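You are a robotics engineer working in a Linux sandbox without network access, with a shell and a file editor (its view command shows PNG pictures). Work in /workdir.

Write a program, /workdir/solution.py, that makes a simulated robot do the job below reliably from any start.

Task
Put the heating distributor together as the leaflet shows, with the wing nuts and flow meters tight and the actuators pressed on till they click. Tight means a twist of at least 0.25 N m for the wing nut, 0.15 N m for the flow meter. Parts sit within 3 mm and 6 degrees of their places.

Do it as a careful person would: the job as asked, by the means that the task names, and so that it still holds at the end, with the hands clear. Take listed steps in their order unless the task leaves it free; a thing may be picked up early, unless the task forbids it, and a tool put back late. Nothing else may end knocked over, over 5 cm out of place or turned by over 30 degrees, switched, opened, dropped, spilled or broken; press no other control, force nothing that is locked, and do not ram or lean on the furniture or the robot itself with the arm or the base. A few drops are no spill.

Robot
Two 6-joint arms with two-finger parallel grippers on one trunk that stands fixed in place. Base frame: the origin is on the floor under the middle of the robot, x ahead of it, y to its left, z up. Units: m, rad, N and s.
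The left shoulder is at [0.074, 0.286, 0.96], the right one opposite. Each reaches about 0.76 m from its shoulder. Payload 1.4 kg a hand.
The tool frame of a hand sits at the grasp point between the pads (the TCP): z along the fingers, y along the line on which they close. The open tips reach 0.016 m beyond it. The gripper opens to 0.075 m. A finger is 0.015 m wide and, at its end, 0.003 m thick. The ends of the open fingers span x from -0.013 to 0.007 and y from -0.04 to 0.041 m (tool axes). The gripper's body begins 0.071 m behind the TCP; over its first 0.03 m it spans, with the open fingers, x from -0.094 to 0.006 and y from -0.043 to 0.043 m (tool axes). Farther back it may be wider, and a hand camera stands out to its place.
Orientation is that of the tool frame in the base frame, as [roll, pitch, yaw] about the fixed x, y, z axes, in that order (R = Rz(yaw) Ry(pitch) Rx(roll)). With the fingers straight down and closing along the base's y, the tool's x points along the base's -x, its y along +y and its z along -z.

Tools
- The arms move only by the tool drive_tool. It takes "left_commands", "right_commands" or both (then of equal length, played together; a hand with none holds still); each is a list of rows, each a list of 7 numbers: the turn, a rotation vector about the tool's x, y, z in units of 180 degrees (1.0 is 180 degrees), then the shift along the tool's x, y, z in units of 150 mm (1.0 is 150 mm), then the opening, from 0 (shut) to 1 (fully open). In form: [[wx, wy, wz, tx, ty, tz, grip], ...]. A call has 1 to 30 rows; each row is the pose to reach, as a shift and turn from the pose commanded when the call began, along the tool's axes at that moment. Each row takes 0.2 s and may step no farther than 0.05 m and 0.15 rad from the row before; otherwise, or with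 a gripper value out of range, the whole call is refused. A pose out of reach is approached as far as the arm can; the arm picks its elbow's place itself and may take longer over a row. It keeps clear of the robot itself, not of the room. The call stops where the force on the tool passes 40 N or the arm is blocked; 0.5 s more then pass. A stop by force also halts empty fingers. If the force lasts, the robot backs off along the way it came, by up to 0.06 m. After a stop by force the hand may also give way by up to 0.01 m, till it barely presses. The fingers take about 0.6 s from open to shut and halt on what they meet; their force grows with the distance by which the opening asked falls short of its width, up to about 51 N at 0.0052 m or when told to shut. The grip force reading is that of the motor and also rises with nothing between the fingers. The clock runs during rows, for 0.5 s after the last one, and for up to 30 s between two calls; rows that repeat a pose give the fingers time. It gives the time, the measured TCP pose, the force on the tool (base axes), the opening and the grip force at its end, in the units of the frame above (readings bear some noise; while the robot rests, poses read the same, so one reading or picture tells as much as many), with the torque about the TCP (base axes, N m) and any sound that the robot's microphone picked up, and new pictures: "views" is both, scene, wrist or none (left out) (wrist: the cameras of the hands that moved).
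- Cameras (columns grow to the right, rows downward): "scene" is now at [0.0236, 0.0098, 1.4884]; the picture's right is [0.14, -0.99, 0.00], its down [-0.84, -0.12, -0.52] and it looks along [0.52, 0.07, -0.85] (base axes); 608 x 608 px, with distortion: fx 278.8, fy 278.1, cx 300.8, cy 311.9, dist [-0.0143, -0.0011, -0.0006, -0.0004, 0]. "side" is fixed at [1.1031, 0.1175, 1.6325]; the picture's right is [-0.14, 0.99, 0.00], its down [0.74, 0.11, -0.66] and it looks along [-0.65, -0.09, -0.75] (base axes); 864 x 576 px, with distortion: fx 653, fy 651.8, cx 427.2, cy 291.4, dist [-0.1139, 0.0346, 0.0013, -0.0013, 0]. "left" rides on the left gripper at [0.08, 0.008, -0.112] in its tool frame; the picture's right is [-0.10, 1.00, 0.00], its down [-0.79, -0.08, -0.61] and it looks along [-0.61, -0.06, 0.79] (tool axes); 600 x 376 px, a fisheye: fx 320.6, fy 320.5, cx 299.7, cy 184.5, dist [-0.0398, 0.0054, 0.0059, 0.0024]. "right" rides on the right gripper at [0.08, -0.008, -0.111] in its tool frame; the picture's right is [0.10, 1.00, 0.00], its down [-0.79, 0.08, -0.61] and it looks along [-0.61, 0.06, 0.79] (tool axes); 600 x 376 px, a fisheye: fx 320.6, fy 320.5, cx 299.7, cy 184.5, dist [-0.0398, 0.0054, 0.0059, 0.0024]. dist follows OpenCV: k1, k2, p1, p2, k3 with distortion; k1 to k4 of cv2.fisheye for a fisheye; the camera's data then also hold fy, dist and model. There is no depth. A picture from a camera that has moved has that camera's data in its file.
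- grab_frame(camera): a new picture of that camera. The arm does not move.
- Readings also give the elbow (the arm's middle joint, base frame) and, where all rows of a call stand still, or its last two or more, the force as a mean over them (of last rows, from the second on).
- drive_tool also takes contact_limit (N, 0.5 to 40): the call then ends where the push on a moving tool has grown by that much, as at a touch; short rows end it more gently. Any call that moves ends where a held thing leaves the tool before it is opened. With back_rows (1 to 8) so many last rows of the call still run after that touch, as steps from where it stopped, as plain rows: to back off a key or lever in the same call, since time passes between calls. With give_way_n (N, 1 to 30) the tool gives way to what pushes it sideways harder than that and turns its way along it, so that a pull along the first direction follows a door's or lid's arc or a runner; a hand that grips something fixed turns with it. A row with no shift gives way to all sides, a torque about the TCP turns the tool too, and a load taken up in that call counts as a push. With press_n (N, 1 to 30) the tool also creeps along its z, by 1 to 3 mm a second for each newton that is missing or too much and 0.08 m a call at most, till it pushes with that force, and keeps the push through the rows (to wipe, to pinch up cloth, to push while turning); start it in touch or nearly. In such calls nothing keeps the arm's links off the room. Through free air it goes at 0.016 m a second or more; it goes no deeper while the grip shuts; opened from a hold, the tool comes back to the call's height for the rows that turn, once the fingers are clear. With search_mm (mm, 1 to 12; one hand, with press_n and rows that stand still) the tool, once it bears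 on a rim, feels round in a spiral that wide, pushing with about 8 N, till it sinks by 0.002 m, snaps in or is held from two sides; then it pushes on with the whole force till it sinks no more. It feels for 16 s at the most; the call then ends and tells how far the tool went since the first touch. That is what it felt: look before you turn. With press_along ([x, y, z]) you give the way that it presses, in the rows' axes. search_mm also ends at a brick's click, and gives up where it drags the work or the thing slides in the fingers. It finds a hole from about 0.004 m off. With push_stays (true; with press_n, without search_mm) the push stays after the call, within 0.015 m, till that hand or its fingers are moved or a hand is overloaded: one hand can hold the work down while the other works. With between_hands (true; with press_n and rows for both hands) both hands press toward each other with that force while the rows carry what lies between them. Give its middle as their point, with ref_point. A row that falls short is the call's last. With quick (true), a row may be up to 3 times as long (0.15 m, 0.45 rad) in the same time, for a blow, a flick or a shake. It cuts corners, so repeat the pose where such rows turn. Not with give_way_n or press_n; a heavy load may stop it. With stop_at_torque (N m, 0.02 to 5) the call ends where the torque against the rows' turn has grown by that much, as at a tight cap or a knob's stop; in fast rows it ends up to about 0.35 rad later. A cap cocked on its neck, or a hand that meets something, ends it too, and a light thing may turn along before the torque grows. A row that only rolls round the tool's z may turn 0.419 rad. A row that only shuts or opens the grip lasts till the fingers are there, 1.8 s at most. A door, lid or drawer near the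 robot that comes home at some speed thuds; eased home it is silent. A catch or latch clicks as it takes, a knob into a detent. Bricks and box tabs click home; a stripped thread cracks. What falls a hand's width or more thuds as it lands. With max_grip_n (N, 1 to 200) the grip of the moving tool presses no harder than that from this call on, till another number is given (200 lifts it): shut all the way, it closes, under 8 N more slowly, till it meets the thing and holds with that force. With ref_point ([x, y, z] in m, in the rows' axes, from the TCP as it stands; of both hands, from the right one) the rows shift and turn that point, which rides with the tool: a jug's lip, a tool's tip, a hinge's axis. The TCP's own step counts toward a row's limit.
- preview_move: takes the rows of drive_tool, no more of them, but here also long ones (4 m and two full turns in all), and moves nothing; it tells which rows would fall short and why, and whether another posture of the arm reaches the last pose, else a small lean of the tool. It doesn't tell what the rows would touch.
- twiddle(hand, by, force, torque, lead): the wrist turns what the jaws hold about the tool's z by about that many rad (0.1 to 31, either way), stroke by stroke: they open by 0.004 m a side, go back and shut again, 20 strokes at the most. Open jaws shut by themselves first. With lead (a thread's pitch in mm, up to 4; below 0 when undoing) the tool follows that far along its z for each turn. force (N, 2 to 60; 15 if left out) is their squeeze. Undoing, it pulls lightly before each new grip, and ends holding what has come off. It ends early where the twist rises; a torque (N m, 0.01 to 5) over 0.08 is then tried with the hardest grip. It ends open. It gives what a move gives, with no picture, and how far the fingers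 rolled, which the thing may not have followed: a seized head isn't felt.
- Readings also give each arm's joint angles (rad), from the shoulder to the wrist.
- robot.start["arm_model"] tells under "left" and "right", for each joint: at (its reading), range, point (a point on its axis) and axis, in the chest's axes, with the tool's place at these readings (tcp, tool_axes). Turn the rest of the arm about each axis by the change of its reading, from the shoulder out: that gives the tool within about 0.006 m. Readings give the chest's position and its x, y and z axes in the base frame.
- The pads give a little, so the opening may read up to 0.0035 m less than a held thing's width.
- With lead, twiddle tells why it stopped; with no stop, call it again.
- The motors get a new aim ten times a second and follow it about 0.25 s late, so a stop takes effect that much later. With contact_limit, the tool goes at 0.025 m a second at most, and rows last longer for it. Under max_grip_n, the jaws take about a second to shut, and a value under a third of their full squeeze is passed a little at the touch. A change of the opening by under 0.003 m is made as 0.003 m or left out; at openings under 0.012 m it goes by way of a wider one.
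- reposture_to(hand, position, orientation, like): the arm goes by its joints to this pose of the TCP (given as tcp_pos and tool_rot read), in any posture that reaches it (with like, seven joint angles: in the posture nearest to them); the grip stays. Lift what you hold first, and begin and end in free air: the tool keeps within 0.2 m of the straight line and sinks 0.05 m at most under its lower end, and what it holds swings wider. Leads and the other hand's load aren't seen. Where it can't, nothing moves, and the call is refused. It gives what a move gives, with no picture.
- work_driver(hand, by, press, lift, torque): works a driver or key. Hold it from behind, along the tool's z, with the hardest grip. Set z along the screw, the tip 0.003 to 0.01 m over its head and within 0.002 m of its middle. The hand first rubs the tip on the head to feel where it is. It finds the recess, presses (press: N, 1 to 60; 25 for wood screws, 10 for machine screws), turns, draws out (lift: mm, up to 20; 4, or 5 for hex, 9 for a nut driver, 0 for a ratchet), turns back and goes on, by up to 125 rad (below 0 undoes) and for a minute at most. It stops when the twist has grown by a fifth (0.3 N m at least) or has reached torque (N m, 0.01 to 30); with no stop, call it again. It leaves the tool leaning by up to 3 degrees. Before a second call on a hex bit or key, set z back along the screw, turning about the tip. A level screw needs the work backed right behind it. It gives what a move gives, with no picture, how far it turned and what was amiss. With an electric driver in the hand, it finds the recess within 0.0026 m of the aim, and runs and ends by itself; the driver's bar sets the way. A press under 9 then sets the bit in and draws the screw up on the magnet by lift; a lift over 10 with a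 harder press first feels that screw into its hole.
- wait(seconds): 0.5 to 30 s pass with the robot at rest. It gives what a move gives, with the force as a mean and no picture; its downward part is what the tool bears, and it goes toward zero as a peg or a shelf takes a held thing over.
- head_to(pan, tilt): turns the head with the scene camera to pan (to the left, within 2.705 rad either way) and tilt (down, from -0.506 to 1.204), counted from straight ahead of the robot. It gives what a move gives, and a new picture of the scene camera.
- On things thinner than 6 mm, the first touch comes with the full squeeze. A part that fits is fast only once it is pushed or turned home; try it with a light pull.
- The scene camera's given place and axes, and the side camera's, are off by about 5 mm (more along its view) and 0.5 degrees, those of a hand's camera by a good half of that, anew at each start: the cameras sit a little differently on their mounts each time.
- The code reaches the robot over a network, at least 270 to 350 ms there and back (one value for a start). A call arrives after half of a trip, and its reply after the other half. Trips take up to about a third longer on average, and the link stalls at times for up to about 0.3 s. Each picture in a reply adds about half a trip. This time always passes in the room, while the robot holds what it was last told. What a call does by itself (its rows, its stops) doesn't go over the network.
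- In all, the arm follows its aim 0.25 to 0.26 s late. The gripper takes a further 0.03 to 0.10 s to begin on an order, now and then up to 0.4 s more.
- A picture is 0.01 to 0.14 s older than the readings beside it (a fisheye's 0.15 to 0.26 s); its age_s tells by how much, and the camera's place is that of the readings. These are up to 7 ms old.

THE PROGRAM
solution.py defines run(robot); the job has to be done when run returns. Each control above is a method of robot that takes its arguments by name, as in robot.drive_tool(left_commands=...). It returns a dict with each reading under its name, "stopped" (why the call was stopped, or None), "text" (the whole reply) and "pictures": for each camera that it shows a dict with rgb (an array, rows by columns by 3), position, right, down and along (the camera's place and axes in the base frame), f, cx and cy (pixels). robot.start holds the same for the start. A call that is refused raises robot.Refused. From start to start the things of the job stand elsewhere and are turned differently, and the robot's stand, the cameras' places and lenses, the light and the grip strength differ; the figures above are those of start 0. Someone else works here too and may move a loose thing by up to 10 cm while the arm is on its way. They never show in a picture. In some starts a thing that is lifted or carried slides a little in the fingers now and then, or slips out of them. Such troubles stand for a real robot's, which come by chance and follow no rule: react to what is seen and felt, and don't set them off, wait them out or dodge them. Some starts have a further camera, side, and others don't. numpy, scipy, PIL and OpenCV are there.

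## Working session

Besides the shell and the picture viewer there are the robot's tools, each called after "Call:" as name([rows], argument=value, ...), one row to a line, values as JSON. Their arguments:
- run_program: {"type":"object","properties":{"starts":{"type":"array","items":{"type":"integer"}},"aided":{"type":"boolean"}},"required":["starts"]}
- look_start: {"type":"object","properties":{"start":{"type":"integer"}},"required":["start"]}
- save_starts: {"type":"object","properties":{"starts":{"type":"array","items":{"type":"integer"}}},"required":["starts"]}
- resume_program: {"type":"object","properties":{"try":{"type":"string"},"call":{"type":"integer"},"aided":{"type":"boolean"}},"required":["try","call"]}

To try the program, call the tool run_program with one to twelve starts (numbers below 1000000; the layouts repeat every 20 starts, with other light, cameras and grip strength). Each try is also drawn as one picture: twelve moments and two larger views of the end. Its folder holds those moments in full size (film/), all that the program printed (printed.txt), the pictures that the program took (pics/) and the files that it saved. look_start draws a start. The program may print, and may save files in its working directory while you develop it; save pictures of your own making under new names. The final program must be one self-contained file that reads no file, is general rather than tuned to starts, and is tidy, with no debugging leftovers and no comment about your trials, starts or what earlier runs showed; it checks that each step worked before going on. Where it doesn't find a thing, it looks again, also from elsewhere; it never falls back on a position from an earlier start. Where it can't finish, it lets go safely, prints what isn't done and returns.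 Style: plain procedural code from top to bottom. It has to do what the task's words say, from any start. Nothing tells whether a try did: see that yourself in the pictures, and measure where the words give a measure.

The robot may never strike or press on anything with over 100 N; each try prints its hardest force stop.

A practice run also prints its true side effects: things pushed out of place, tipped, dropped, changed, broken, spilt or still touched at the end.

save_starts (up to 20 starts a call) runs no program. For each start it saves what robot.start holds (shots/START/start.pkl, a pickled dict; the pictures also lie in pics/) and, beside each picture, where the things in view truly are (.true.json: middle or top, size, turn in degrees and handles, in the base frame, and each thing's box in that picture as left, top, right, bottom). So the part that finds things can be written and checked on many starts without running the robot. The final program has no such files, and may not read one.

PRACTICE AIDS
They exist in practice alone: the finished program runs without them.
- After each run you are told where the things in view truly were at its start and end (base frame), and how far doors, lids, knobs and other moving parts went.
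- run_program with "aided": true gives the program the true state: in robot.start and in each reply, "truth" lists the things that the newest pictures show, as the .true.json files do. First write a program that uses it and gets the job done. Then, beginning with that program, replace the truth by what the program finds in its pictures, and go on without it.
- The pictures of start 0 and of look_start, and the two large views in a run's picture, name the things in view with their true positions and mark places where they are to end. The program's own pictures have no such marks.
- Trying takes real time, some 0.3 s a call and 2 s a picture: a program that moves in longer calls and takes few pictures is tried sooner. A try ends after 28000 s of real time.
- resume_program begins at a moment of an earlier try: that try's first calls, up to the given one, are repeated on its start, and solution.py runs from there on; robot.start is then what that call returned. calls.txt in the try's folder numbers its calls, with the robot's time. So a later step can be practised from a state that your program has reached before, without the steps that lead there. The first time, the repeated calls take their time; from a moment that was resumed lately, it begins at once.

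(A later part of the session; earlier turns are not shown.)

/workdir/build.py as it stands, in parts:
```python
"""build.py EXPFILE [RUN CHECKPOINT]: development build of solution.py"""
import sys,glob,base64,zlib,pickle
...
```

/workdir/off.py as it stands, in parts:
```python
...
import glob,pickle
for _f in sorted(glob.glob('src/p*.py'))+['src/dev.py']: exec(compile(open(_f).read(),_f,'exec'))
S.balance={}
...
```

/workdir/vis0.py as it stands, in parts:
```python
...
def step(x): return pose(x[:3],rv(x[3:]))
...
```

```bash
cd /workdir && cat src/p2_shapes.py src/p3_vision.py
```

```text
# ---------------------------------------------------------------- shapes, as sets of convex solids (given in mm)

WOOD, STEEL, BRASS, RED, BLUE, WHITE, GREY, BEECH, GLASS, HAND = range(10)
ALONG_X = spin(1, np.pi / 2)


def solid(corners, stuff, pitch=3.0):
    """A convex solid, with samples (point, direction, both face normals) every `pitch` mm of its edges."""
    corners = np.array(corners, float) / 1000
    hull, samples = ConvexHull(corners), []
    for i, (triangle, neighbours) in enumerate(zip(hull.simplices, hull.neighbors)):
        for k, j in enumerate(neighbours):
            a, b = corners[np.delete(triangle, k)]
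            normals, length = hull.equations[[i, j], :3], np.linalg.norm(b - a)
            if pitch and j > i and normals[0] @ normals[1] < 0.99999 and length > 0.0008:
                count = max(1, round(1000 * length / pitch))
                samples += [np.r_[a + (b - a) * (n + 0.5) / count, (b - a) / length, normals.ravel()]
                            for n in range(count)]
    distinct = np.unique(hull.equations.round(5) + 0.0, axis=0, return_index=True)[1]
    return SimpleNamespace(planes=hull.equations[distinct], edges=np.reshape(samples, (-1, 12)),
                           triangles=corners[hull.simplices], stuff=stuff)


def box(xs, ys, zs, stuff, pitch=3.0):
    return solid(list(itertools.product(xs, ys, zs)), stuff, pitch)


def rod(rings, stuff, at=(0, 0, 0), turn=np.eye(3), sides=20, pitch=2.0):
    """A body of revolution through rings of (radius, height)."""
    grow = 1 if sides < 10 else 2 / (1 + np.cos(np.pi / sides))
    corners = [spin(2, 2 * np.pi * k / sides) @ (grow * r, 0, z) for r, z in rings for k in range(sides)]
    return solid(apply(pose(at, turn), corners), stuff, pitch)


def shape(solids):
    triangles = np.vstack([s.triangles for s in solids])
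    low, high = triangles.min((0, 1)), triangles.max((0, 1))
    return SimpleNamespace(planes=np.vstack([s.planes for s in solids]), triangles=triangles,
                           first=np.cumsum([0] + [len(s.planes) for s in solids[:-1]]),
                           stuff=np.array([s.stuff for s in solids]), edges=np.vstack([s.edges for s in solids]),
                           edge_stuff=np.repeat([s.stuff for s in solids], [len(s.edges) for s in solids]),
                           low=low, high=high, corners=np.array(list(itertools.product(*zip(low, high)))))


def skin(form, pitch):
    """Points about `pitch` apart all over a shape."""
    points = [form.triangles.reshape(-1, 3)]
    for corners in form.triangles:
        n = int(np.linalg.norm(corners - corners[[1, 2, 0]], axis=1).max() / pitch) + 1
        points.append(np.array([(i, j, n - i - j) for i in range(n + 1) for j in range(n + 1 - i)]) / n @ corners)
    points = np.vstack(points)
    return points[np.unique((points / pitch).round(), axis=0, return_index=True)[1]]


def stand_shape():
    """Origin on the table under the middle; FLOW lies at +y and the valve ends go to -x."""
    solids = [box((-135, 135), (-98, 98), (0, 18), WOOD),
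              box((-88.1, 88.1), (18.9, 91.1), (18, 18.3), RED), box((-88.1, 88.1), (-91.1, -18.9), (18, 18.3), BLUE)]
    for side in (-1, 1):
        across = (side * 95, side * 115)
        solids += [box(across, (-75, 75), (18, 50), STEEL, 6), box(across, (-93, 93), (18, 21), STEEL, 0),
                   rod([(3.9, 50), (3.9, 105), (3, 106)], STEEL, (side * 105, 0, 0), sides=12, pitch=3)]
        solids += [box(across, (y - 2, y + 2), (50, 70), STEEL, 0) for y in (-75, -35, 35, 75)]
    return shape(solids)


def rest_shape():
    """The wooden cradles in which the bars wait, at y = -44 and 44."""
    solids = [box((-115, 115), (-72, 72), (0, 4), BEECH, 5)]
    for side in (-1, 1):
        across = (side * 95, side * 115)
        solids += [box(across, (-70, 70), (4, 34), BEECH, 5)] + [box(across, (y - 3, y + 3), (34, 40), BEECH) for y in (-67, -21, 21, 67)]
    return shape(solids)


def bar_shape(colour):
    """Origin in the middle of the tube, bosses up, valve end at -x."""
    section = [(y * a, z * b) for y, z in ((16.9, 12), (15.5, 15.5), (12, 16.9)) for a in (-1, 1) for b in (-1, 1)]
    solids = [solid([(x, y, z) for x in (-119, 119) for y, z in section], STEEL, 6),
              rod([(21, 119), (21, 130)], BRASS, turn=ALONG_X, sides=8), box((130, 138), (-7.3, 7.3), (-7.3, 7.3), BRASS),
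              rod([(21, -130), (21, -119)], BRASS, turn=ALONG_X, sides=8),
              rod([(13.9, -168), (13.9, -130)], STEEL, turn=ALONG_X, sides=14, pitch=4),
              box((-172, -127.3), (-5.3, 5.3), (23.8, 33.8), colour)]
    solids += [box((-90, 90), (side * 16.9, side * 17.1), (-5.2, 5.2), colour, 5) for side in (-1, 1)]
    for x in (-50, 0, 50):
        r = 13 if colour == RED else 13.9
        solids += [rod([(10, -41), (10, -16.9)], BRASS, (x, 0, 0), sides=10, pitch=4),
                   rod([(r, 16.9), (r, 27.3), (r - 0.7, 28)], BRASS, (x, 0, 0))]
    return shape(solids)


def strap_shape():
    """Origin on the table under the hole, length along y."""
    hole = [(4.9 * np.cos(a), 4.9 * np.sin(a)) for a in np.linspace(0, 2 * np.pi, 13)]
    rim = [(11, 0), (11, 6), (11, 77), (0, 77), (-11, 77), (-11, 6), (-11, 0)]
    rim += [(-x, -y) for x, y in rim[1:]]
    plate = [solid([(x, y, z) for x, y in hole[k:k + 2] + rim[k:k + 2] for z in (12, 15)], STEEL) for k in range(12)]
    return shape(plate + [box((-11, 11), (side * 74, side * 77), (0, 12), STEEL) for side in (-1, 1)])


def nut_shape():
    """Like the other small parts: origin in the middle of the underside, axis along z. Wings along x."""
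    outline = [(7, 2.3), (17.3, 7.8), (20.7, 16.5), (17.7, 21.2), (12, 20.2), (6, 9.5)]
    wings = [solid([(side * x, y, z) for x, z in outline for y in (-2.1, 2.1)], STEEL, 1.2) for side in (-1, 1)]
    return shape([rod([(8.2, 0), (8.2, 9.2)], STEEL, pitch=1.5)] + wings)


def meter_shape():
    return shape([rod([(5.9, 0), (6.8, 1), (6.8, 11)], BRASS, sides=14), rod([(11.6, 11), (11.6, 16)], BRASS, sides=12),
                  rod([(11.5, 16), (13, 17.5), (13, 32.5), (11.5, 34)], RED),
                  rod([(7.2, 34), (7.2, 62), (5.2, 64)], GLASS, sides=14)])


def actuator_shape():
    return shape([rod([(18, 0), (18, 14.7)], GREY, sides=24),
                  rod([(18, 14.7), (20, 17.2), (20, 45.6), (16.4, 50)], WHITE, sides=24),
                  rod([(7.4, 50), (7.4, 52.5)], BLUE, sides=14)])


@functools.lru_cache(None)
def finger_shape(width):
    """Both fingers in the tool frame at an opening in mm."""
    tip = [(5.9, 0, 16), (5.9, 3, 16), (-7.5, 0, 14.5), (-7.5, 2, 14.5)]
    knee = [(7, 0, -11), (-25.9, 0, -11), (6.1, 7.6, -11), (-25.9, 4, -11)]
    root = [(7, 4, -50), (7.1, 22.5, -50), (-54, 0, -50), (-54, 20, -50)]
    return shape([solid([(x, side * (width / 2 + y), z) for x, y, z in corners], HAND, pitch)
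                  for side in (-1, 1) for corners, pitch in ((tip + knee, 1.5), (knee + root, 3))])


@functools.lru_cache(None)
def palm_shape(width):
    """Finger carriers, body and camera in the tool frame."""
    reach = max(43, width / 2 + 30)
    return shape([box((-95, 8), (-reach, reach), (-71, -52), HAND, 0), box((-94, 8), (-44, 44), (-101, -71), HAND, 0)])


CAMERA = shape([solid([(x, y, z) for x, z in ((69.7, -120), (90.3, -104), (85.6, -140.5), (106, -124.6)) for y in (-21, 21)],
                      HAND, 0), box((-15, 72), (-15, 15), (-134, -114), HAND, 0)])
SHAPES = {'stand': stand_shape(), 'red bar': bar_shape(RED), 'blue bar': bar_shape(BLUE), 'strap': strap_shape(),
          'nut': nut_shape(), 'meter': meter_shape(), 'actuator': actuator_shape(),
          'holder': shape([box((-92, 92), (-28, 28), (0, 22), BEECH)]),
          'rest': rest_shape(),
          'leaflet': shape([solid([(x, y, z) for x in (-215, 215) for y, z in ((0, 0), (175, 255), (195, 255), (195, 0))], WHITE, 10)])}
TRUNK = shape([box((-80, 145), (-445, 445), (815, 875), HAND, 0), box((-70, 70), (-70, 70), (0, 1500), HAND, 0)])


class Thing:
    """Something on the table. `seen`: from how far a hand last saw it. `place`: its pose on its base, once there."""
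    place, seen, doubted, tumbled, turned, done = None, 1.0, np.zeros(3), False, 0.0, False


def add_thing(kind, where):
    thing = Thing()
    thing.kind, thing.pose, thing.shape, thing.evicted = kind, where, SHAPES[kind], []
    S.things.append(thing)
    return thing


def things_of(*kinds):
    return [thing for thing in S.things if thing.kind in kinds]


def centre_of(form, where):
    return apply(where, (form.low + form.high) / 2)


def middle(thing):
    return centre_of(thing.shape, thing.pose)


# ---------------------------------------------------------------- pictures

# Mean and spread of log(R/G), log(B/G) and log(G) for each stuff, counted from the table's wood.
TINT = np.array([[0, 0, -.05], [-.15, .23, -.25], [.07, -.35, -.3], [.9, .28, -.85], [-.64, .76, -.45], [-.14, .215, .57],
                 [-.18, .26, .05], [.11, -.07, -.1], [-.09, .19, .12], [-.14, .22, -.6]], np.float32)
SPREAD = np.array([[.04, .055, .3], [.045, .055, .35], [.08, .1, .5], [.22, .12, .5], [.15, .15, .4], [.04, .05, .2],
                   [.04, .05, .27], [.04, .055, .35], [.08, .06, .25], [.045, .055, .35]], np.float32)


def look(camera):
    """A new picture, with the camera's corrected pose."""
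    picture = S.robot.grab_frame(camera=camera)['pictures'][camera]
    left, _, right = np.linalg.svd(np.array([picture['right'], picture['down'], picture['along']]).T)
    view = SimpleNamespace(camera=camera, rgb=picture['rgb'], lens=picture, screens=[], match=None,
                           pose=pose(picture['position'], left @ right))
    view.linear = cv2.GaussianBlur((view.rgb.astype(np.float32) / 255) ** 2.2, (0, 0), 0.6)
    if camera in HANDS:
        arm, width = S.arm[camera], round(1000 * opening(camera))
        view.joints = readings(camera) - BACKLASH * arm.side
        view.mount = inverse(as_read(camera, readings(camera))) @ view.pose
        view.tool = tool_pose(camera)
        view.pose = view.tool @ arm.mount @ view.mount
        view.screens = [(finger_shape(width), view.tool), (palm_shape(width), view.tool)]
    else:
        view.pose = S.head @ view.pose
    return view


def project(view, local):
    """Pixels of points in the camera's frame."""
    lens, k = view.lens, view.lens['dist']
    if lens['model'] == 'fisheye':
        off = np.hypot(local[..., 0], local[..., 1]) + 1e-12
        angle = np.arctan2(off, local[..., 2])
        flat = local[..., :2] * (angle * np.polyval([k[3], k[2], k[1], k[0], 1], angle ** 2) / off)[..., None]
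    else:
        a, b = local[..., 0] / local[..., 2], local[..., 1] / local[..., 2]
        r = a * a + b * b
        scale = np.polyval([k[4], k[1], k[0], 1], r)
        flat = np.stack([a * scale + 2 * k[2] * a * b + k[3] * (r + 2 * a * a),
                         b * scale + k[2] * (r + 2 * b * b) + 2 * k[3] * a * b], -1)
    return flat * [lens['f'], lens['fy']] + [lens['cx'], lens['cy']]


def pixels(view, points):
    return project(view, apply(inverse(view.pose), points))


def in_frame(view, points, border=5):
    local = apply(inverse(view.pose), points)
    at = project(view, local)
    return (unit(local)[..., 2] > 0.3) & np.all((at > border) & (at < np.array(view.rgb.shape[1::-1]) - border), -1)


def rays(view, at):
    """Directions in the base frame through pixels."""
    lens, at = view.lens, np.array(at, float)
    matrix = np.array([[lens['f'], 0, lens['cx']], [0, lens['fy'], lens['cy']], [0, 0, 1]])
    undistort = cv2.fisheye.undistortPoints if lens['model'] == 'fisheye' else cv2.undistortPoints
    flat = undistort(at.reshape(-1, 1, 2), matrix, np.array(lens['dist'], float)).reshape(at.shape)
    return unit(np.concatenate([flat, np.ones_like(flat[..., :1])], -1)) @ view.pose[:3, :3].T


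def on_plane(view, at, height):
    ray = rays(view, at)
    return view.pose[:3, 3] + ray * ((height - view.pose[2, 3]) / np.minimum(ray[..., 2:], -1e-3))


def cast(scene, origin, directions):
    """Distance to and stuff of what rays hit first among (shape, pose) pairs; wood where they hit nothing."""
    nearest, stuff = np.full(len(directions), np.inf), np.full(len(directions), WOOD)
    for form, where in scene:
        start, along = apply(inverse(where), origin), directions @ where[:3, :3] + 1e-12
        ends = np.sort([(form.low - start) / along, (form.high - start) / along], axis=0)
        near = np.nonzero(ends[0].max(1) <= ends[1].min(1))[0]
        slope = along[near] @ form.planes[:, :3].T + 1e-15
        meet = -(form.planes[:, :3] @ start + form.planes[:, 3]) / slope
        enter = np.maximum.reduceat(np.where(slope < 0, meet, -np.inf), form.first, axis=1)
        leave = np.minimum.reduceat(np.where(slope > 0, meet, np.inf), form.first, axis=1)
        enter[(enter > leave) | (enter < 0)] = np.inf
        hit = enter.min(1) < nearest[near]
        nearest[near[hit]], stuff[near[hit]] = enter.min(1)[hit], form.stuff[enter.argmin(1)[hit]]
    return nearest, stuff


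def tints(rgb):
    level = np.log(rgb + 10.0)
    return np.stack([level[..., 0] - level[..., 1], level[..., 2] - level[..., 1], level[..., 1]], -1)


# ---------------------------------------------------------------- fitting a shape's outline to a picture

def outline(view, form, where, others):
    """Visible edge samples between two stuffs: the samples, stuff inside and outside, and the way outwards."""
    edges = form.edges
    sight = edges[:, :3] - apply(inverse(where), view.pose[:3, 3])
    rim = ((sight * edges[:, 6:9]).sum(1) < 0) != ((sight * edges[:, 9:]).sum(1) < 0)
    rim &= in_frame(view, apply(where, edges[:, :3]))
    edges, sight, own = edges[rim], sight[rim], form.edge_stuff[rim]
    distance = np.linalg.norm(sight, axis=1)
    out = unit(np.cross(sight, edges[:, 3:6]))
    out *= np.sign((out * (edges[:, 6:9] + edges[:, 9:])).sum(1) + 1e-9)[:, None]
    probes = np.vstack([unit(sight) + out * k / view.lens['f'] for k in (-0.05, -1.5, 1.5)])
    depth, stuff = cast([(form, where)] + others, view.pose[:3, 3], unit(probes) @ where[:3, :3].T)
    depth, stuff = depth.reshape(3, -1), stuff.reshape(3, -1)
    seen = (depth[0] > distance - 0.002) & (depth[2] > distance - 0.004)
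    seen &= (stuff[0] == own) & (stuff[1] == own) & (stuff[2] != own)
    return edges[seen], own[seen], stuff[2, seen], out[seen]


def find_edges(view, form, where, others, reach):
    """For each outline sample: how the pose moves it, how far off the picture's edge is, and how clear it is."""
    edges, inner, outer, out = outline(view, form, where, others)
    if not len(edges):
        return np.zeros((0, 6)), np.zeros(0), np.zeros(0)
    relative = inverse(view.pose) @ where
    local = apply(relative, edges[:, :3])
    at = project(view, local)
    flow = np.stack([(project(view, local + 1e-5 * relative[:3, k]) - at) / 1e-5 for k in range(3)], -1)
    along = unit(np.einsum('nij,nj->ni', flow, edges[:, 3:6]))
    normal = along[:, ::-1] * [1, -1]
    normal *= np.sign(np.einsum('ni,nij,nj->n', normal, flow, out))[:, None]
    pull = np.einsum('ni,nij->nj', normal, flow)
    steps = np.arange(-reach - 2, reach + 2.1, 0.5)
    line = at[:, None] + steps[:, None] * normal[:, None]
    profile = np.mean([cv2.remap(view.linear, (line + k * along[:, None]).astype(np.float32), None, cv2.INTER_LINEAR,
                                 borderMode=cv2.BORDER_REPLICATE) for k in (-1, 0, 1)], axis=0)
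    shown = 255 * profile ** (1 / 2.2)
    tint, contrast = tints(shown), TINT[inner] - TINT[outer]
    weight = contrast / (SPREAD[inner] ** 2 + SPREAD[outer] ** 2)
    likeness = np.einsum('nsk,nk->ns', tint[:, :-8] - tint[:, 8:], weight / (weight * contrast).sum(1)[:, None])
    slope = np.linalg.norm(profile[:, 5:-3] - profile[:, 3:-5], axis=2)
    sharp = np.linalg.norm(shown[:, 5:-3] - shown[:, 3:-5], axis=2)
    peak = (slope[:, 1:-1] >= slope[:, :-2]) & (slope[:, 1:-1] > slope[:, 2:])
    clear = (np.clip((likeness - 0.15) / 0.4, 0, 1) * sharp / (sharp + 8))[:, 1:-1] * peak
    rows, best = np.arange(len(edges)), (clear * np.exp(-0.5 * (steps[5:-5] / reach) ** 2)).argmax(1)
    a, b, c = (slope[rows, best + k] for k in range(3))
    off = steps[5:-5][best] + 0.5 * np.clip(0.5 * (a - c) / np.minimum(a - 2 * b + c, -1e-6), -1, 1)
    return np.hstack([pull, np.cross(edges[:, :3], pull)]), off, clear[rows, best]


def fit(sightings, guess, doubt, reaches=(10, 7, 5, 3, 2, 2)):
    """Refine a pose. A sighting is (view, shape, shape's pose relative to the fitted one, things in the way).

    `doubt` is the spread of the guess along and about its own axes; the whole outline may also look a little fat
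    or lean. Gives the pose, the share and number of outline samples that agree, and the pose's covariance.
    """
    where, prior = guess, np.diag(1 / np.square([*doubt, 0.7]))
    for reach in reaches:
        parts = []
        for view, form, relative, others in sightings:
            motion, off, clear = find_edges(view, form, where @ relative, others, reach)
            pull = motion[:, :3] @ relative[:3, :3].T
            turn = motion[:, 3:] @ relative[:3, :3].T + np.cross(relative[:3, 3], pull)
            parts.append(np.column_stack([pull, turn, np.ones(len(off)), off, clear]))
        parts = np.vstack(parts)
        motion, off, clear = parts[:, :7], parts[:, 7], parts[:, 8]
        step, strayed = np.zeros(7), np.r_[to_vector(inverse(guess) @ where), 0]
        for scale in np.geomspace(reach, max(0.5, reach / 5), 6):
            weight = clear / (1 + ((off - motion @ step) / scale) ** 2) ** 2 / max(1, reach / 3) ** 2
            information = motion.T @ (motion * weight[:, None]) + prior
            step = np.linalg.solve(information, motion.T @ (weight * off) - prior @ strayed)
        where = where @ from_vector(step[:6])
    hits = ((np.abs(off - motion @ step) < 1) & (clear > 0.2)).sum()
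    return SimpleNamespace(pose=where, share=hits / max(1, len(off)), hits=hits, spread=np.linalg.inv(information)[:6, :6], fat=step[6])


def scene_around(view, *left_out):
    """What may hide a thing or lie behind it in a view."""
    return view.screens + [(thing.shape, thing.pose) for thing in S.things if thing not in left_out]


def fit_thing(view, thing, doubt, reaches=(10, 7, 5, 3, 2, 2), guess=None):
    sighting = (view, thing.shape, np.eye(4), scene_around(view, thing))
    return fit([sighting], thing.pose if guess is None else guess, doubt, reaches)


def find_rim(view, where, radius, reach):
    """Where the rim round a pose's z axis is seen, as a shift along its x and y within `reach`, and how clearly."""
    angles = np.linspace(0, 2 * np.pi, 36, endpoint=False)
    circle = radius * np.column_stack([np.cos(angles), np.sin(angles), 0 * angles])
    shifts = np.stack(np.meshgrid(*[np.arange(-r, r + 1e-6, 0.00025) for r in reach], [0]), -1).reshape(-1, 1, 3)
    rim = pixels(view, apply(where, shifts + circle))
    normal = unit(np.roll(rim, 1, 1) - np.roll(rim, -1, 1))[..., ::-1] * [1, -1]
    shown = np.log(view.linear + 0.003).mean(2)
    inner, outer = [cv2.remap(shown, (rim + side * normal).astype(np.float32), None, cv2.INTER_LINEAR) for side in (-1.1, 1.1)]
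    step = np.abs(ndimage.uniform_filter1d(outer - inner, 3, axis=1, mode='wrap'))
    clear = (step / (step + 0.3)).mean(1)
    return shifts[clear.argmax(), 0], clear.max()


def centred(view, kind, where):
    """A strap's outline tells little about its place along its length: shift its pose to where its hole is seen."""
    facing = unit(view.pose[:3, 3] - where[:3, 3]) @ where[:3, 2]
    if kind != 'strap' or abs(facing) < 0.35:
        return where
    step, clear = find_rim(view, where @ pose(Z * (0.015 if facing > 0 else 0.012)), 0.0047, (0.001, 0.016))
    say('rim', mm(step), round(float(clear), 2))
    return where @ pose(step * (clear > (0.38 if abs(step[1]) < 0.004 else 0.45)))
```

```bash
cd /workdir && cat > final.py <<'EOF'
"""final.py [OUT]: tidy build, without the logging lines"""
import sys,glob,re,ast
src=''.join(open(f).read().strip('\n')+'\n\n\n' for f in sorted(glob.glob('src/p*.py'))).rstrip('\n')+'\n'
lines=[l for l in src.split('\n') if not re.match(r'\s*(say|snap|checkpoint)\(',l)]
src='\n'.join(lines).replace(', fat=step[6]','')
tree=ast.parse(src); open(sys.argv[1] if len(sys.argv)>1 else 'solution.py','w').write(src)
names=[n for n in ast.walk(tree) if isinstance(n,ast.Name)]
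loads={n.id for n in names if isinstance(n.ctx,ast.Load)}
import builtins
defined={n.id for n in names if isinstance(n.ctx,ast.Store)}|{n.name for n in ast.walk(tree) if isinstance(n,(ast.FunctionDef,ast.ClassDef,ast.ExceptHandler))}|{a.arg for a in ast.walk(tree) if isinstance(a,ast.arg)}|{(a.asname or a.name) for a in ast.walk(tree) if isinstance(a,ast.alias)}
print('undefined',loads-defined-set(dir(builtins)))
top={n.name for n in tree.body if isinstance(n,(ast.FunctionDef,ast.ClassDef))}|{t.id for n in tree.body if isinstance(n,ast.Assign) for x in n.targets for t in ast.walk(x) if isinstance(t,ast.Name)}|{(a.asname or a.name) for a in ast.walk(tree) if isinstance(a,ast.alias)}
print('unused',top-loads-{'run'})
for f in ast.walk(tree):
    if isinstance(f,ast.FunctionDef):
        ns=[n for n in ast.walk(f) if isinstance(n,ast.Name)]
        u=({n.id for n in ns if isinstance(n.ctx,ast.Store)}|{a.arg for a in f.args.args})-{n.id for n in ns if isinstance(n.ctx,ast.Load)}-{'_'}
        if u: print('unused in',f.name,u)
print(len(lines),'lines; longest',max(map(len,lines)),'over 140:',sum(len(l)>140 for l in lines))
EOF
python3 final.py final_c11b.py; cat kin.py | head -80
```

```text
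undefined set()
unused {'X', 'on_plane'}
unused in sweep {'hand'}
unused in cradles {'bar'}
unused in fitting {'entry', 'base', 'rest', 'pushes', 'play', 'grip', 'seats', 'turns'}
2261 lines; longest 146 over 140: 3
"""kinematic harness: kin.py LAYOUTS"""
exec(open("off.py").read())
import json
def tr(s):
    th={}
    for f in sorted(glob.glob(f'shots/{s}/pics/*.true.json')):
        for t in json.load(open(f))['things']: th[(t['name'],tuple(t['centre']))]=t
    return list(th.values())
Q={}; W={}; V=[0]
def say(*a):
    if V[0] or a[0] in('plan','SETBACK','drag','aside','stroke plan','HIT'): print('  [%d %.0fs]'%(CALLS[0],time.process_time()-T0[0]),*a,flush=True)
    if a[0]=='SETBACK': raise Quit()
T0=[0]
def snap(*a): pass
def checkpoint(*a): pass
def joints(h): return Q[h].copy()
def opening(h): return W[h]
def take_over(h): pass
def near(t): return ''
def force(h): return '',''
real_look=look
def look(c):
    CALLS[0]+=1; return SimpleNamespace(camera=c)
def track(v,t): return True
def locate(v,t): t.seen=.2; return True
def observe(*a): pass
def in_sight(*a): return 1
def locate_stand(v,k): put_in_place(FITTINGS)
def locate_load(v): a=S.arm[v.camera]; a.load.pose=tool_pose(v.camera)@a.hold
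def check_place(h,t): pass
def side_play(h): return 0
def tell_posture(t): t.tumbled=False; return True
def set_jaws(h,width,force=200):
    CALLS[0]+=1; S.arm[h].width=width; T=inverse(tool_pose(h)); w=width
    if width<W[h]+1e-6 and W[h]>0:
        if S.arm[h].load: w=W[h]
        else:
            if PICK[0]: w=max(w,PICK[1])
            for t in things_of(*THREADS):
                if t.place is not None and not t.done: w=max(w,.02 if t.kind=='nut' else .026)
    W[h]=w
PICK=[None,0]; real_pick=pick
def pick(plan,t):
    PICK[:]=t,plan.grasp.width; real_pick(plan,t); PICK[0]=None
def follow(h,path,width=None,free=True,push=0.,pushing=False):
    CALLS[0]+=1+len(path)//30
    if width is not None and abs(width-S.arm[h].width)>.001: set_jaws(h,width); CALLS[0]-=1
    m=min(slack(h,q) for q in path)
    if m<.0: say('HIT','limit',round(m,3),[f.name for f in traceback.extract_stack()[-5:-1]])
    Q[h]=np.array(path[-1]); S.snapped|=np.max(push)>20
    tight=any(t.kind in THREADS and not t.done and t.turned>THREADS[t.kind][3] for t in S.things)
    S.reply[h+'_wrist_torque']=[0,0,.08+.6*tight]
    return True
def world(s):
    st=pickle.load(open(f'shots/{s}/start.pkl','rb'))
    robot=SimpleNamespace(start=st,Refused=KeyError,grab_frame=lambda camera:st)
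    begin(robot); CALLS[0]=0; T0[0]=time.process_time()
    for h in HANDS: Q[h]=PARKED[h].copy(); W[h]=.075
    map_table(real_look('scene')); S.clutter=np.ones_like(S.table); S.bare=S.clutter
    T=tr(s)
    for t in T:
        k=NAMES.get(t['name']); c=np.array(t['centre']); yaw=np.radians(t['yaw']); R=spin(2,yaw); flat=pose([c[0],c[1],TABLE],R)
        if k in('stand','strap','holder','rest'): add_thing(k,flat)
        elif t['name']=='distributor leaflet': add_thing('leaflet',flat@pose((0,-.095,0)))
    if not things_of('rest'):
        t=[t for t in T if t['name']=='red flow bar'][0]; R=spin(2,np.radians(t['yaw'])); add_thing('rest',levelled(pose(t['centre']+R@[.017,.044,0],R)))
    for t in T:
        k=NAMES.get(t['name']); c=np.array(t['centre']); yaw=np.radians(t['yaw'])
        if k in BARS: add_thing(k,laid(k,c,yaw,0 if t['tilt']<45 else SIDE[0]))
        elif k in SMALL: add_thing(k,laid(k,c,yaw-np.pi/2))
    st=things_of('stand')[0].pose; H=pickle.load(open('d2.pkl','rb'))
    if s+100 in H:
        d=dict(H[s+100][1]); S.table=H[s+100][0]
        add_thing('leaflet',d['leaflet']); things_of('rest')[0].pose=d['rest']
        if s in(12,15): things_of('blue bar')[0].pose=dict(pickle.load(open('ds.pkl','rb'))[s+100])['blue bar']
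        if not things_of('holder'): add_thing('holder',d['holder'])
    else: add_thing('leaflet',pose(st[:3,3]+[.15,0,0],spin(2,-np.pi/2)))
    for t in S.things: t.seen=.2
SIDE=[1]
COL=[(150,190,220),(160,160,160),(40,170,200),(30,30,200),(200,90,30),(250,250,250),(190,190,190),(110,160,210),(230,220,200),(60,60,60)]
```

```bash
cd /workdir && for r in 202 216 201; do echo == $r; grep -n -e PRESS -e 'blocked' -e 'snap' runs/046_start$r/log.txt | cut -c1-230 | head -24; done
```

```text
== 202
1757:[2435 t4917] PRESS 4 [ 4.  -0.5  2.5] mm [-0.3 -1.3  0. ] deg [2.0, 0.2, 5.7] False
1758:[2436 t4917]    >> drive_tool {} stopped in row 6 (left hand): the arm was blocked (hand on something outside); the commanded pose is now the measured one | stops so far: 1
1762:[2447 t4939] PRESS 4 [3.2 0.5 2.2] mm [ 0.  -0.7  0.2] deg [0.3, 1.2, 5.8] False
1763:[2448 t4941] PRESS 12 [ 1.8  0.9 -3.1] mm [-0.  -0.6  0.3] deg [7.44, -1.66, 8.76] False
1764:[2449 t4941]    >> drive_tool {} stopped in row 6 (left hand): the arm was blocked (hand on something outside); the commanded pose is now the measured one | stops so far: 2
1768:[2457 t4959] PRESS 4 [4.  0.4 2.6] mm [ 0.1 -0.9 -0.1] deg [-0.4, 0.5, 6.2] False
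1769:[2458 t4961] PRESS 12 [-1.5  0.7 -0.2] mm [ 0.2  0.5 -0.1] deg [3.32, -0.56, 10.33] False
1770:[2459 t4961]    >> drive_tool {} stopped in row 6 (left hand): the arm was blocked (hand on something outside); the commanded pose is now the measured one | stops so far: 3
1774:[2468 t4981] PRESS 4 [ 3.  -1.4  1.4] mm [-0.2 -1.1  0. ] deg [0.5, 0.3, 6.7] False
1775:[2469 t4981]    >> drive_tool {} stopped in row 6 (left hand): the arm was blocked (hand on something outside); the commanded pose is now the measured one | stops so far: 4
1779:[2479 t5001] PRESS 4 [ 2.2 -2.2  1.4] mm [-0.4 -0.8 -0.4] deg [-0.3, 0.6, 5.9] False
1780:[2480 t5001]    >> drive_tool {} stopped in row 6 (left hand): the arm was blocked (hand on something outside); the commanded pose is now the measured one | stops so far: 5
1784:[2488 t5018] PRESS 4 [ 3.1 -1.6  0.3] mm [-0.4 -1.2 -0. ] deg [2.4, -1.1, 4.7] False
1785:[2489 t5018]    >> drive_tool {} stopped in row 6 (left hand): the arm was blocked (hand on something outside); the commanded pose is now the measured one | stops so far: 6
1789:[2499 t5043] PRESS 4 [3.3 0.9 2.7] mm [-0.  -1.2  0.3] deg [1.3, 0.6, 6.3] False
1790:[2500 t5043]    >> drive_tool {} stopped in row 6 (left hand): the arm was blocked (hand on something outside); the commanded pose is now the measured one | stops so far: 7
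1794:[2508 t5062] PRESS 4 [4.8 0.2 2. ] mm [ 0.  -1.5  0.1] deg [2.3, -0.6, 5.2] False
1795:[2509 t5062]    >> drive_tool {} stopped in row 6 (left hand): the arm was blocked (hand on something outside); the commanded pose is now the measured one | stops so far: 8
1799:[2517 t5079] PRESS 4 [ 0.9 -0.6  1.1] mm [ 0.  -0.4 -0.2] deg [3.4, -1.8, 5.3] False
1800:[2518 t5079]    >> drive_tool {} stopped in row 6 (left hand): the arm was blocked (hand on something outside); the commanded pose is now the measured one | stops so far: 9
1804:[2526 t5097] PRESS 4 [ 2.9 -1.2  1.8] mm [-0.4 -1.1  0.1] deg [0.9, -1.0, 5.0] False
1805:[2527 t5097]    >> drive_tool {} stopped in row 6 (left hand): the arm was blocked (hand on something outside); the commanded pose is now the measured one | stops so far: 10
1809:[2535 t5115] PRESS 4 [2.9 0.2 1.3] mm [-0.2 -1.1  0.2] deg [0.9, -0.1, 6.9] False
1810:[2536 t5115]    >> drive_tool {} stopped in row 6 (left hand): the arm was blocked (hand on something outside); the commanded pose is now the measured one | stops so far: 11
== 216
843:[1594 t3751] PRESS 4 [ 0.9  0.5 -0.9] mm [ 0.1 -0.1  0.3] deg [-1.3, 0.7, 5.5] False
844:[1595 t3751]    >> drive_tool {} stopped in row 6 (left hand): the arm was blocked (hand on something outside); the commanded pose is now the measured one | stops so far: 1
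848:[1603 t3768] PRESS 4 [-0.1 -1.2 -2.3] mm [-0.1 -0.1 -0.2] deg [-2.3, 0.1, 6.7] False
849:[1604 t3770] PRESS 12 [-5.2  1.4 -5.6] mm [ 0.7  1.6 -0.2] deg [0.29, 0.06, 8.31] False
850:[1605 t3770]    >> drive_tool {} stopped in row 7 (left hand): the arm was blocked (hand on something outside); the commanded pose is now the measured one | heard: snap / stops so far: 2
884:[1665 t3904] PRESS 4 [ 0.   0.6 -1.4] mm [ 0.2 -0.1  0.1] deg [0.1, 1.1, 6.1] False
885:[1666 t3904]    >> drive_tool {} stopped in row 6 (left hand): the arm was blocked (hand on something outside); the commanded pose is now the measured one | stops so far: 3
889:[1679 t3929] PRESS 4 [ 0.1 -0.  -0.4] mm [0.  0.1 0.2] deg [0.3, 1.2, 6.8] False
890:[1680 t3929]    >> drive_tool {} stopped in row 6 (left hand): the arm was blocked (hand on something outside); the commanded pose is now the measured one | stops so far: 4
894:[1689 t3947] PRESS 4 [-0.1 -0.6 -1.3] mm [-0.1 -0.  -0.4] deg [-2.6, 1.0, 5.4] False
895:[1690 t3949] PRESS 12 [-6.5  3.2 -4.6] mm [0.7 2.1 0.4] deg [-0.46, 0.11, 7.71] False
896:[1691 t3949]    >> drive_tool {} stopped in row 7 (left hand): the arm was blocked (hand on something outside); the commanded pose is now the measured one | heard: snap / stops so far: 5
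943:[1787 t4161] PRESS 4 [ 2.9 -0.4  1. ] mm [-0.1 -0.8 -0. ] deg [0.6, 1.1, 6.3] False
944:[1788 t4161]    >> drive_tool {} stopped in row 6 (left hand): the arm was blocked (hand on something outside); the commanded pose is now the measured one | stops so far: 6
948:[1796 t4176] PRESS 4 [ 2.5 -0.3  0.3] mm [-0.1 -0.6 -0. ] deg [2.1, 0.6, 6.1] False
949:[1797 t4176]    >> drive_tool {} stopped in row 6 (left hand): the arm was blocked (hand on something outside); the commanded pose is now the measured one | stops so far: 7
953:[1805 t4193] PRESS 4 [ 2.2 -1.4  0.8] mm [-0.4 -0.8 -0.3] deg [-1.1, 0.3, 6.0] False
954:[1806 t4193]    >> drive_tool {} stopped in row 6 (left hand): the arm was blocked (hand on something outside); the commanded pose is now the measured one | stops so far: 8
958:[1816 t4214] PRESS 4 [ 0.  -2.5 -0.3] mm [-0.4 -0.1 -0.7] deg [-7.0, 1.6, 4.7] False
959:[1817 t4214]    >> drive_tool {} stopped in row 6 (left hand): the arm was blocked (hand on something outside); the commanded pose is now the measured one | stops so far: 9
963:[1825 t4231] PRESS 4 [ 0.3 -0.4 -0.1] mm [-0.2 -0.2 -0.1] deg [-2.1, -0.2, 6.5] False
964:[1826 t4231]    >> drive_tool {} stopped in row 6 (left hand): the arm was blocked (hand on something outside); the commanded pose is now the measured one | stops so far: 10
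968:[1834 t4247] PRESS 4 [ 0.3 -1.8 -0.1] mm [-0.3 -0.4 -0.4] deg [-4.1, 1.3, 6.3] False
969:[1835 t4247]    >> drive_tool {} stopped in row 6 (left hand): the arm was blocked (hand on something outside); the commanded pose is now the measured one | stops so far: 11
== 201
463:[866 t2380] PRESS 4 [-2.7 -0.2 -0.6] mm [0.  0.5 0.4] deg [-2.6, -2.0, 6.2] False
464:[867 t2382] PRESS 12 [-3.3  0.4 -2.8] mm [ 0.   0.9 -0.2] deg [-6.86, -3.6, 11.78] False
465:[868 t2384] PRESS 18 [-5.2 -1.1 -4.1] mm [-0.5  1.3 -0. ] deg [1.38, 1.21, 14.9] False
466:[869 t2384]    >> drive_tool {} stopped in row 5 (right hand): the arm was blocked (hand on something outside); the commanded pose is now the measured one | heard: snap / stops so far: 1
509:[940 t2549] PRESS 4 [-0.9  0.7 -1.5] mm [0.  0.2 0.1] deg [-3.5, 1.2, 4.7] False
510:[941 t2551] PRESS 12 [-3.1  1.9 -3.7] mm [0.4 0.8 0. ] deg [-3.98, 1.95, 8.25] False
511:[942 t2553] PRESS 18 [-3.5  2.1 -6.2] mm [ 0.7  1.4 -0. ] deg [-3.86, 2.17, 13.57] False
512:[943 t2553]    >> drive_tool {} stopped in row 6 (left hand): the arm was blocked (hand on something outside); the commanded pose is now the measured one | heard: snap / stops so far: 2
546:[1008 t2703] PRESS 4 [ 0.3 -0.7 -0.4] mm [-0.3 -0.3 -0. ] deg [3.7, -1.8, 5.8] False
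547:[1009 t2705] PRESS 12 [-0.9 -0.1 -3.2] mm [ 0.1  0.5 -0. ] deg [-5.17, 1.96, 10.57] False
548:[1010 t2707] PRESS 18 [-3.9  1.4 -5.6] mm [ 0.2  0.7 -0. ] deg [2.91, -1.51, 15.36] False
549:[1011 t2707]    >> drive_tool {} stopped in row 6 (left hand): the arm was blocked (hand on something outside); the commanded pose is now the measured one | heard: snap / stops so far: 3
```

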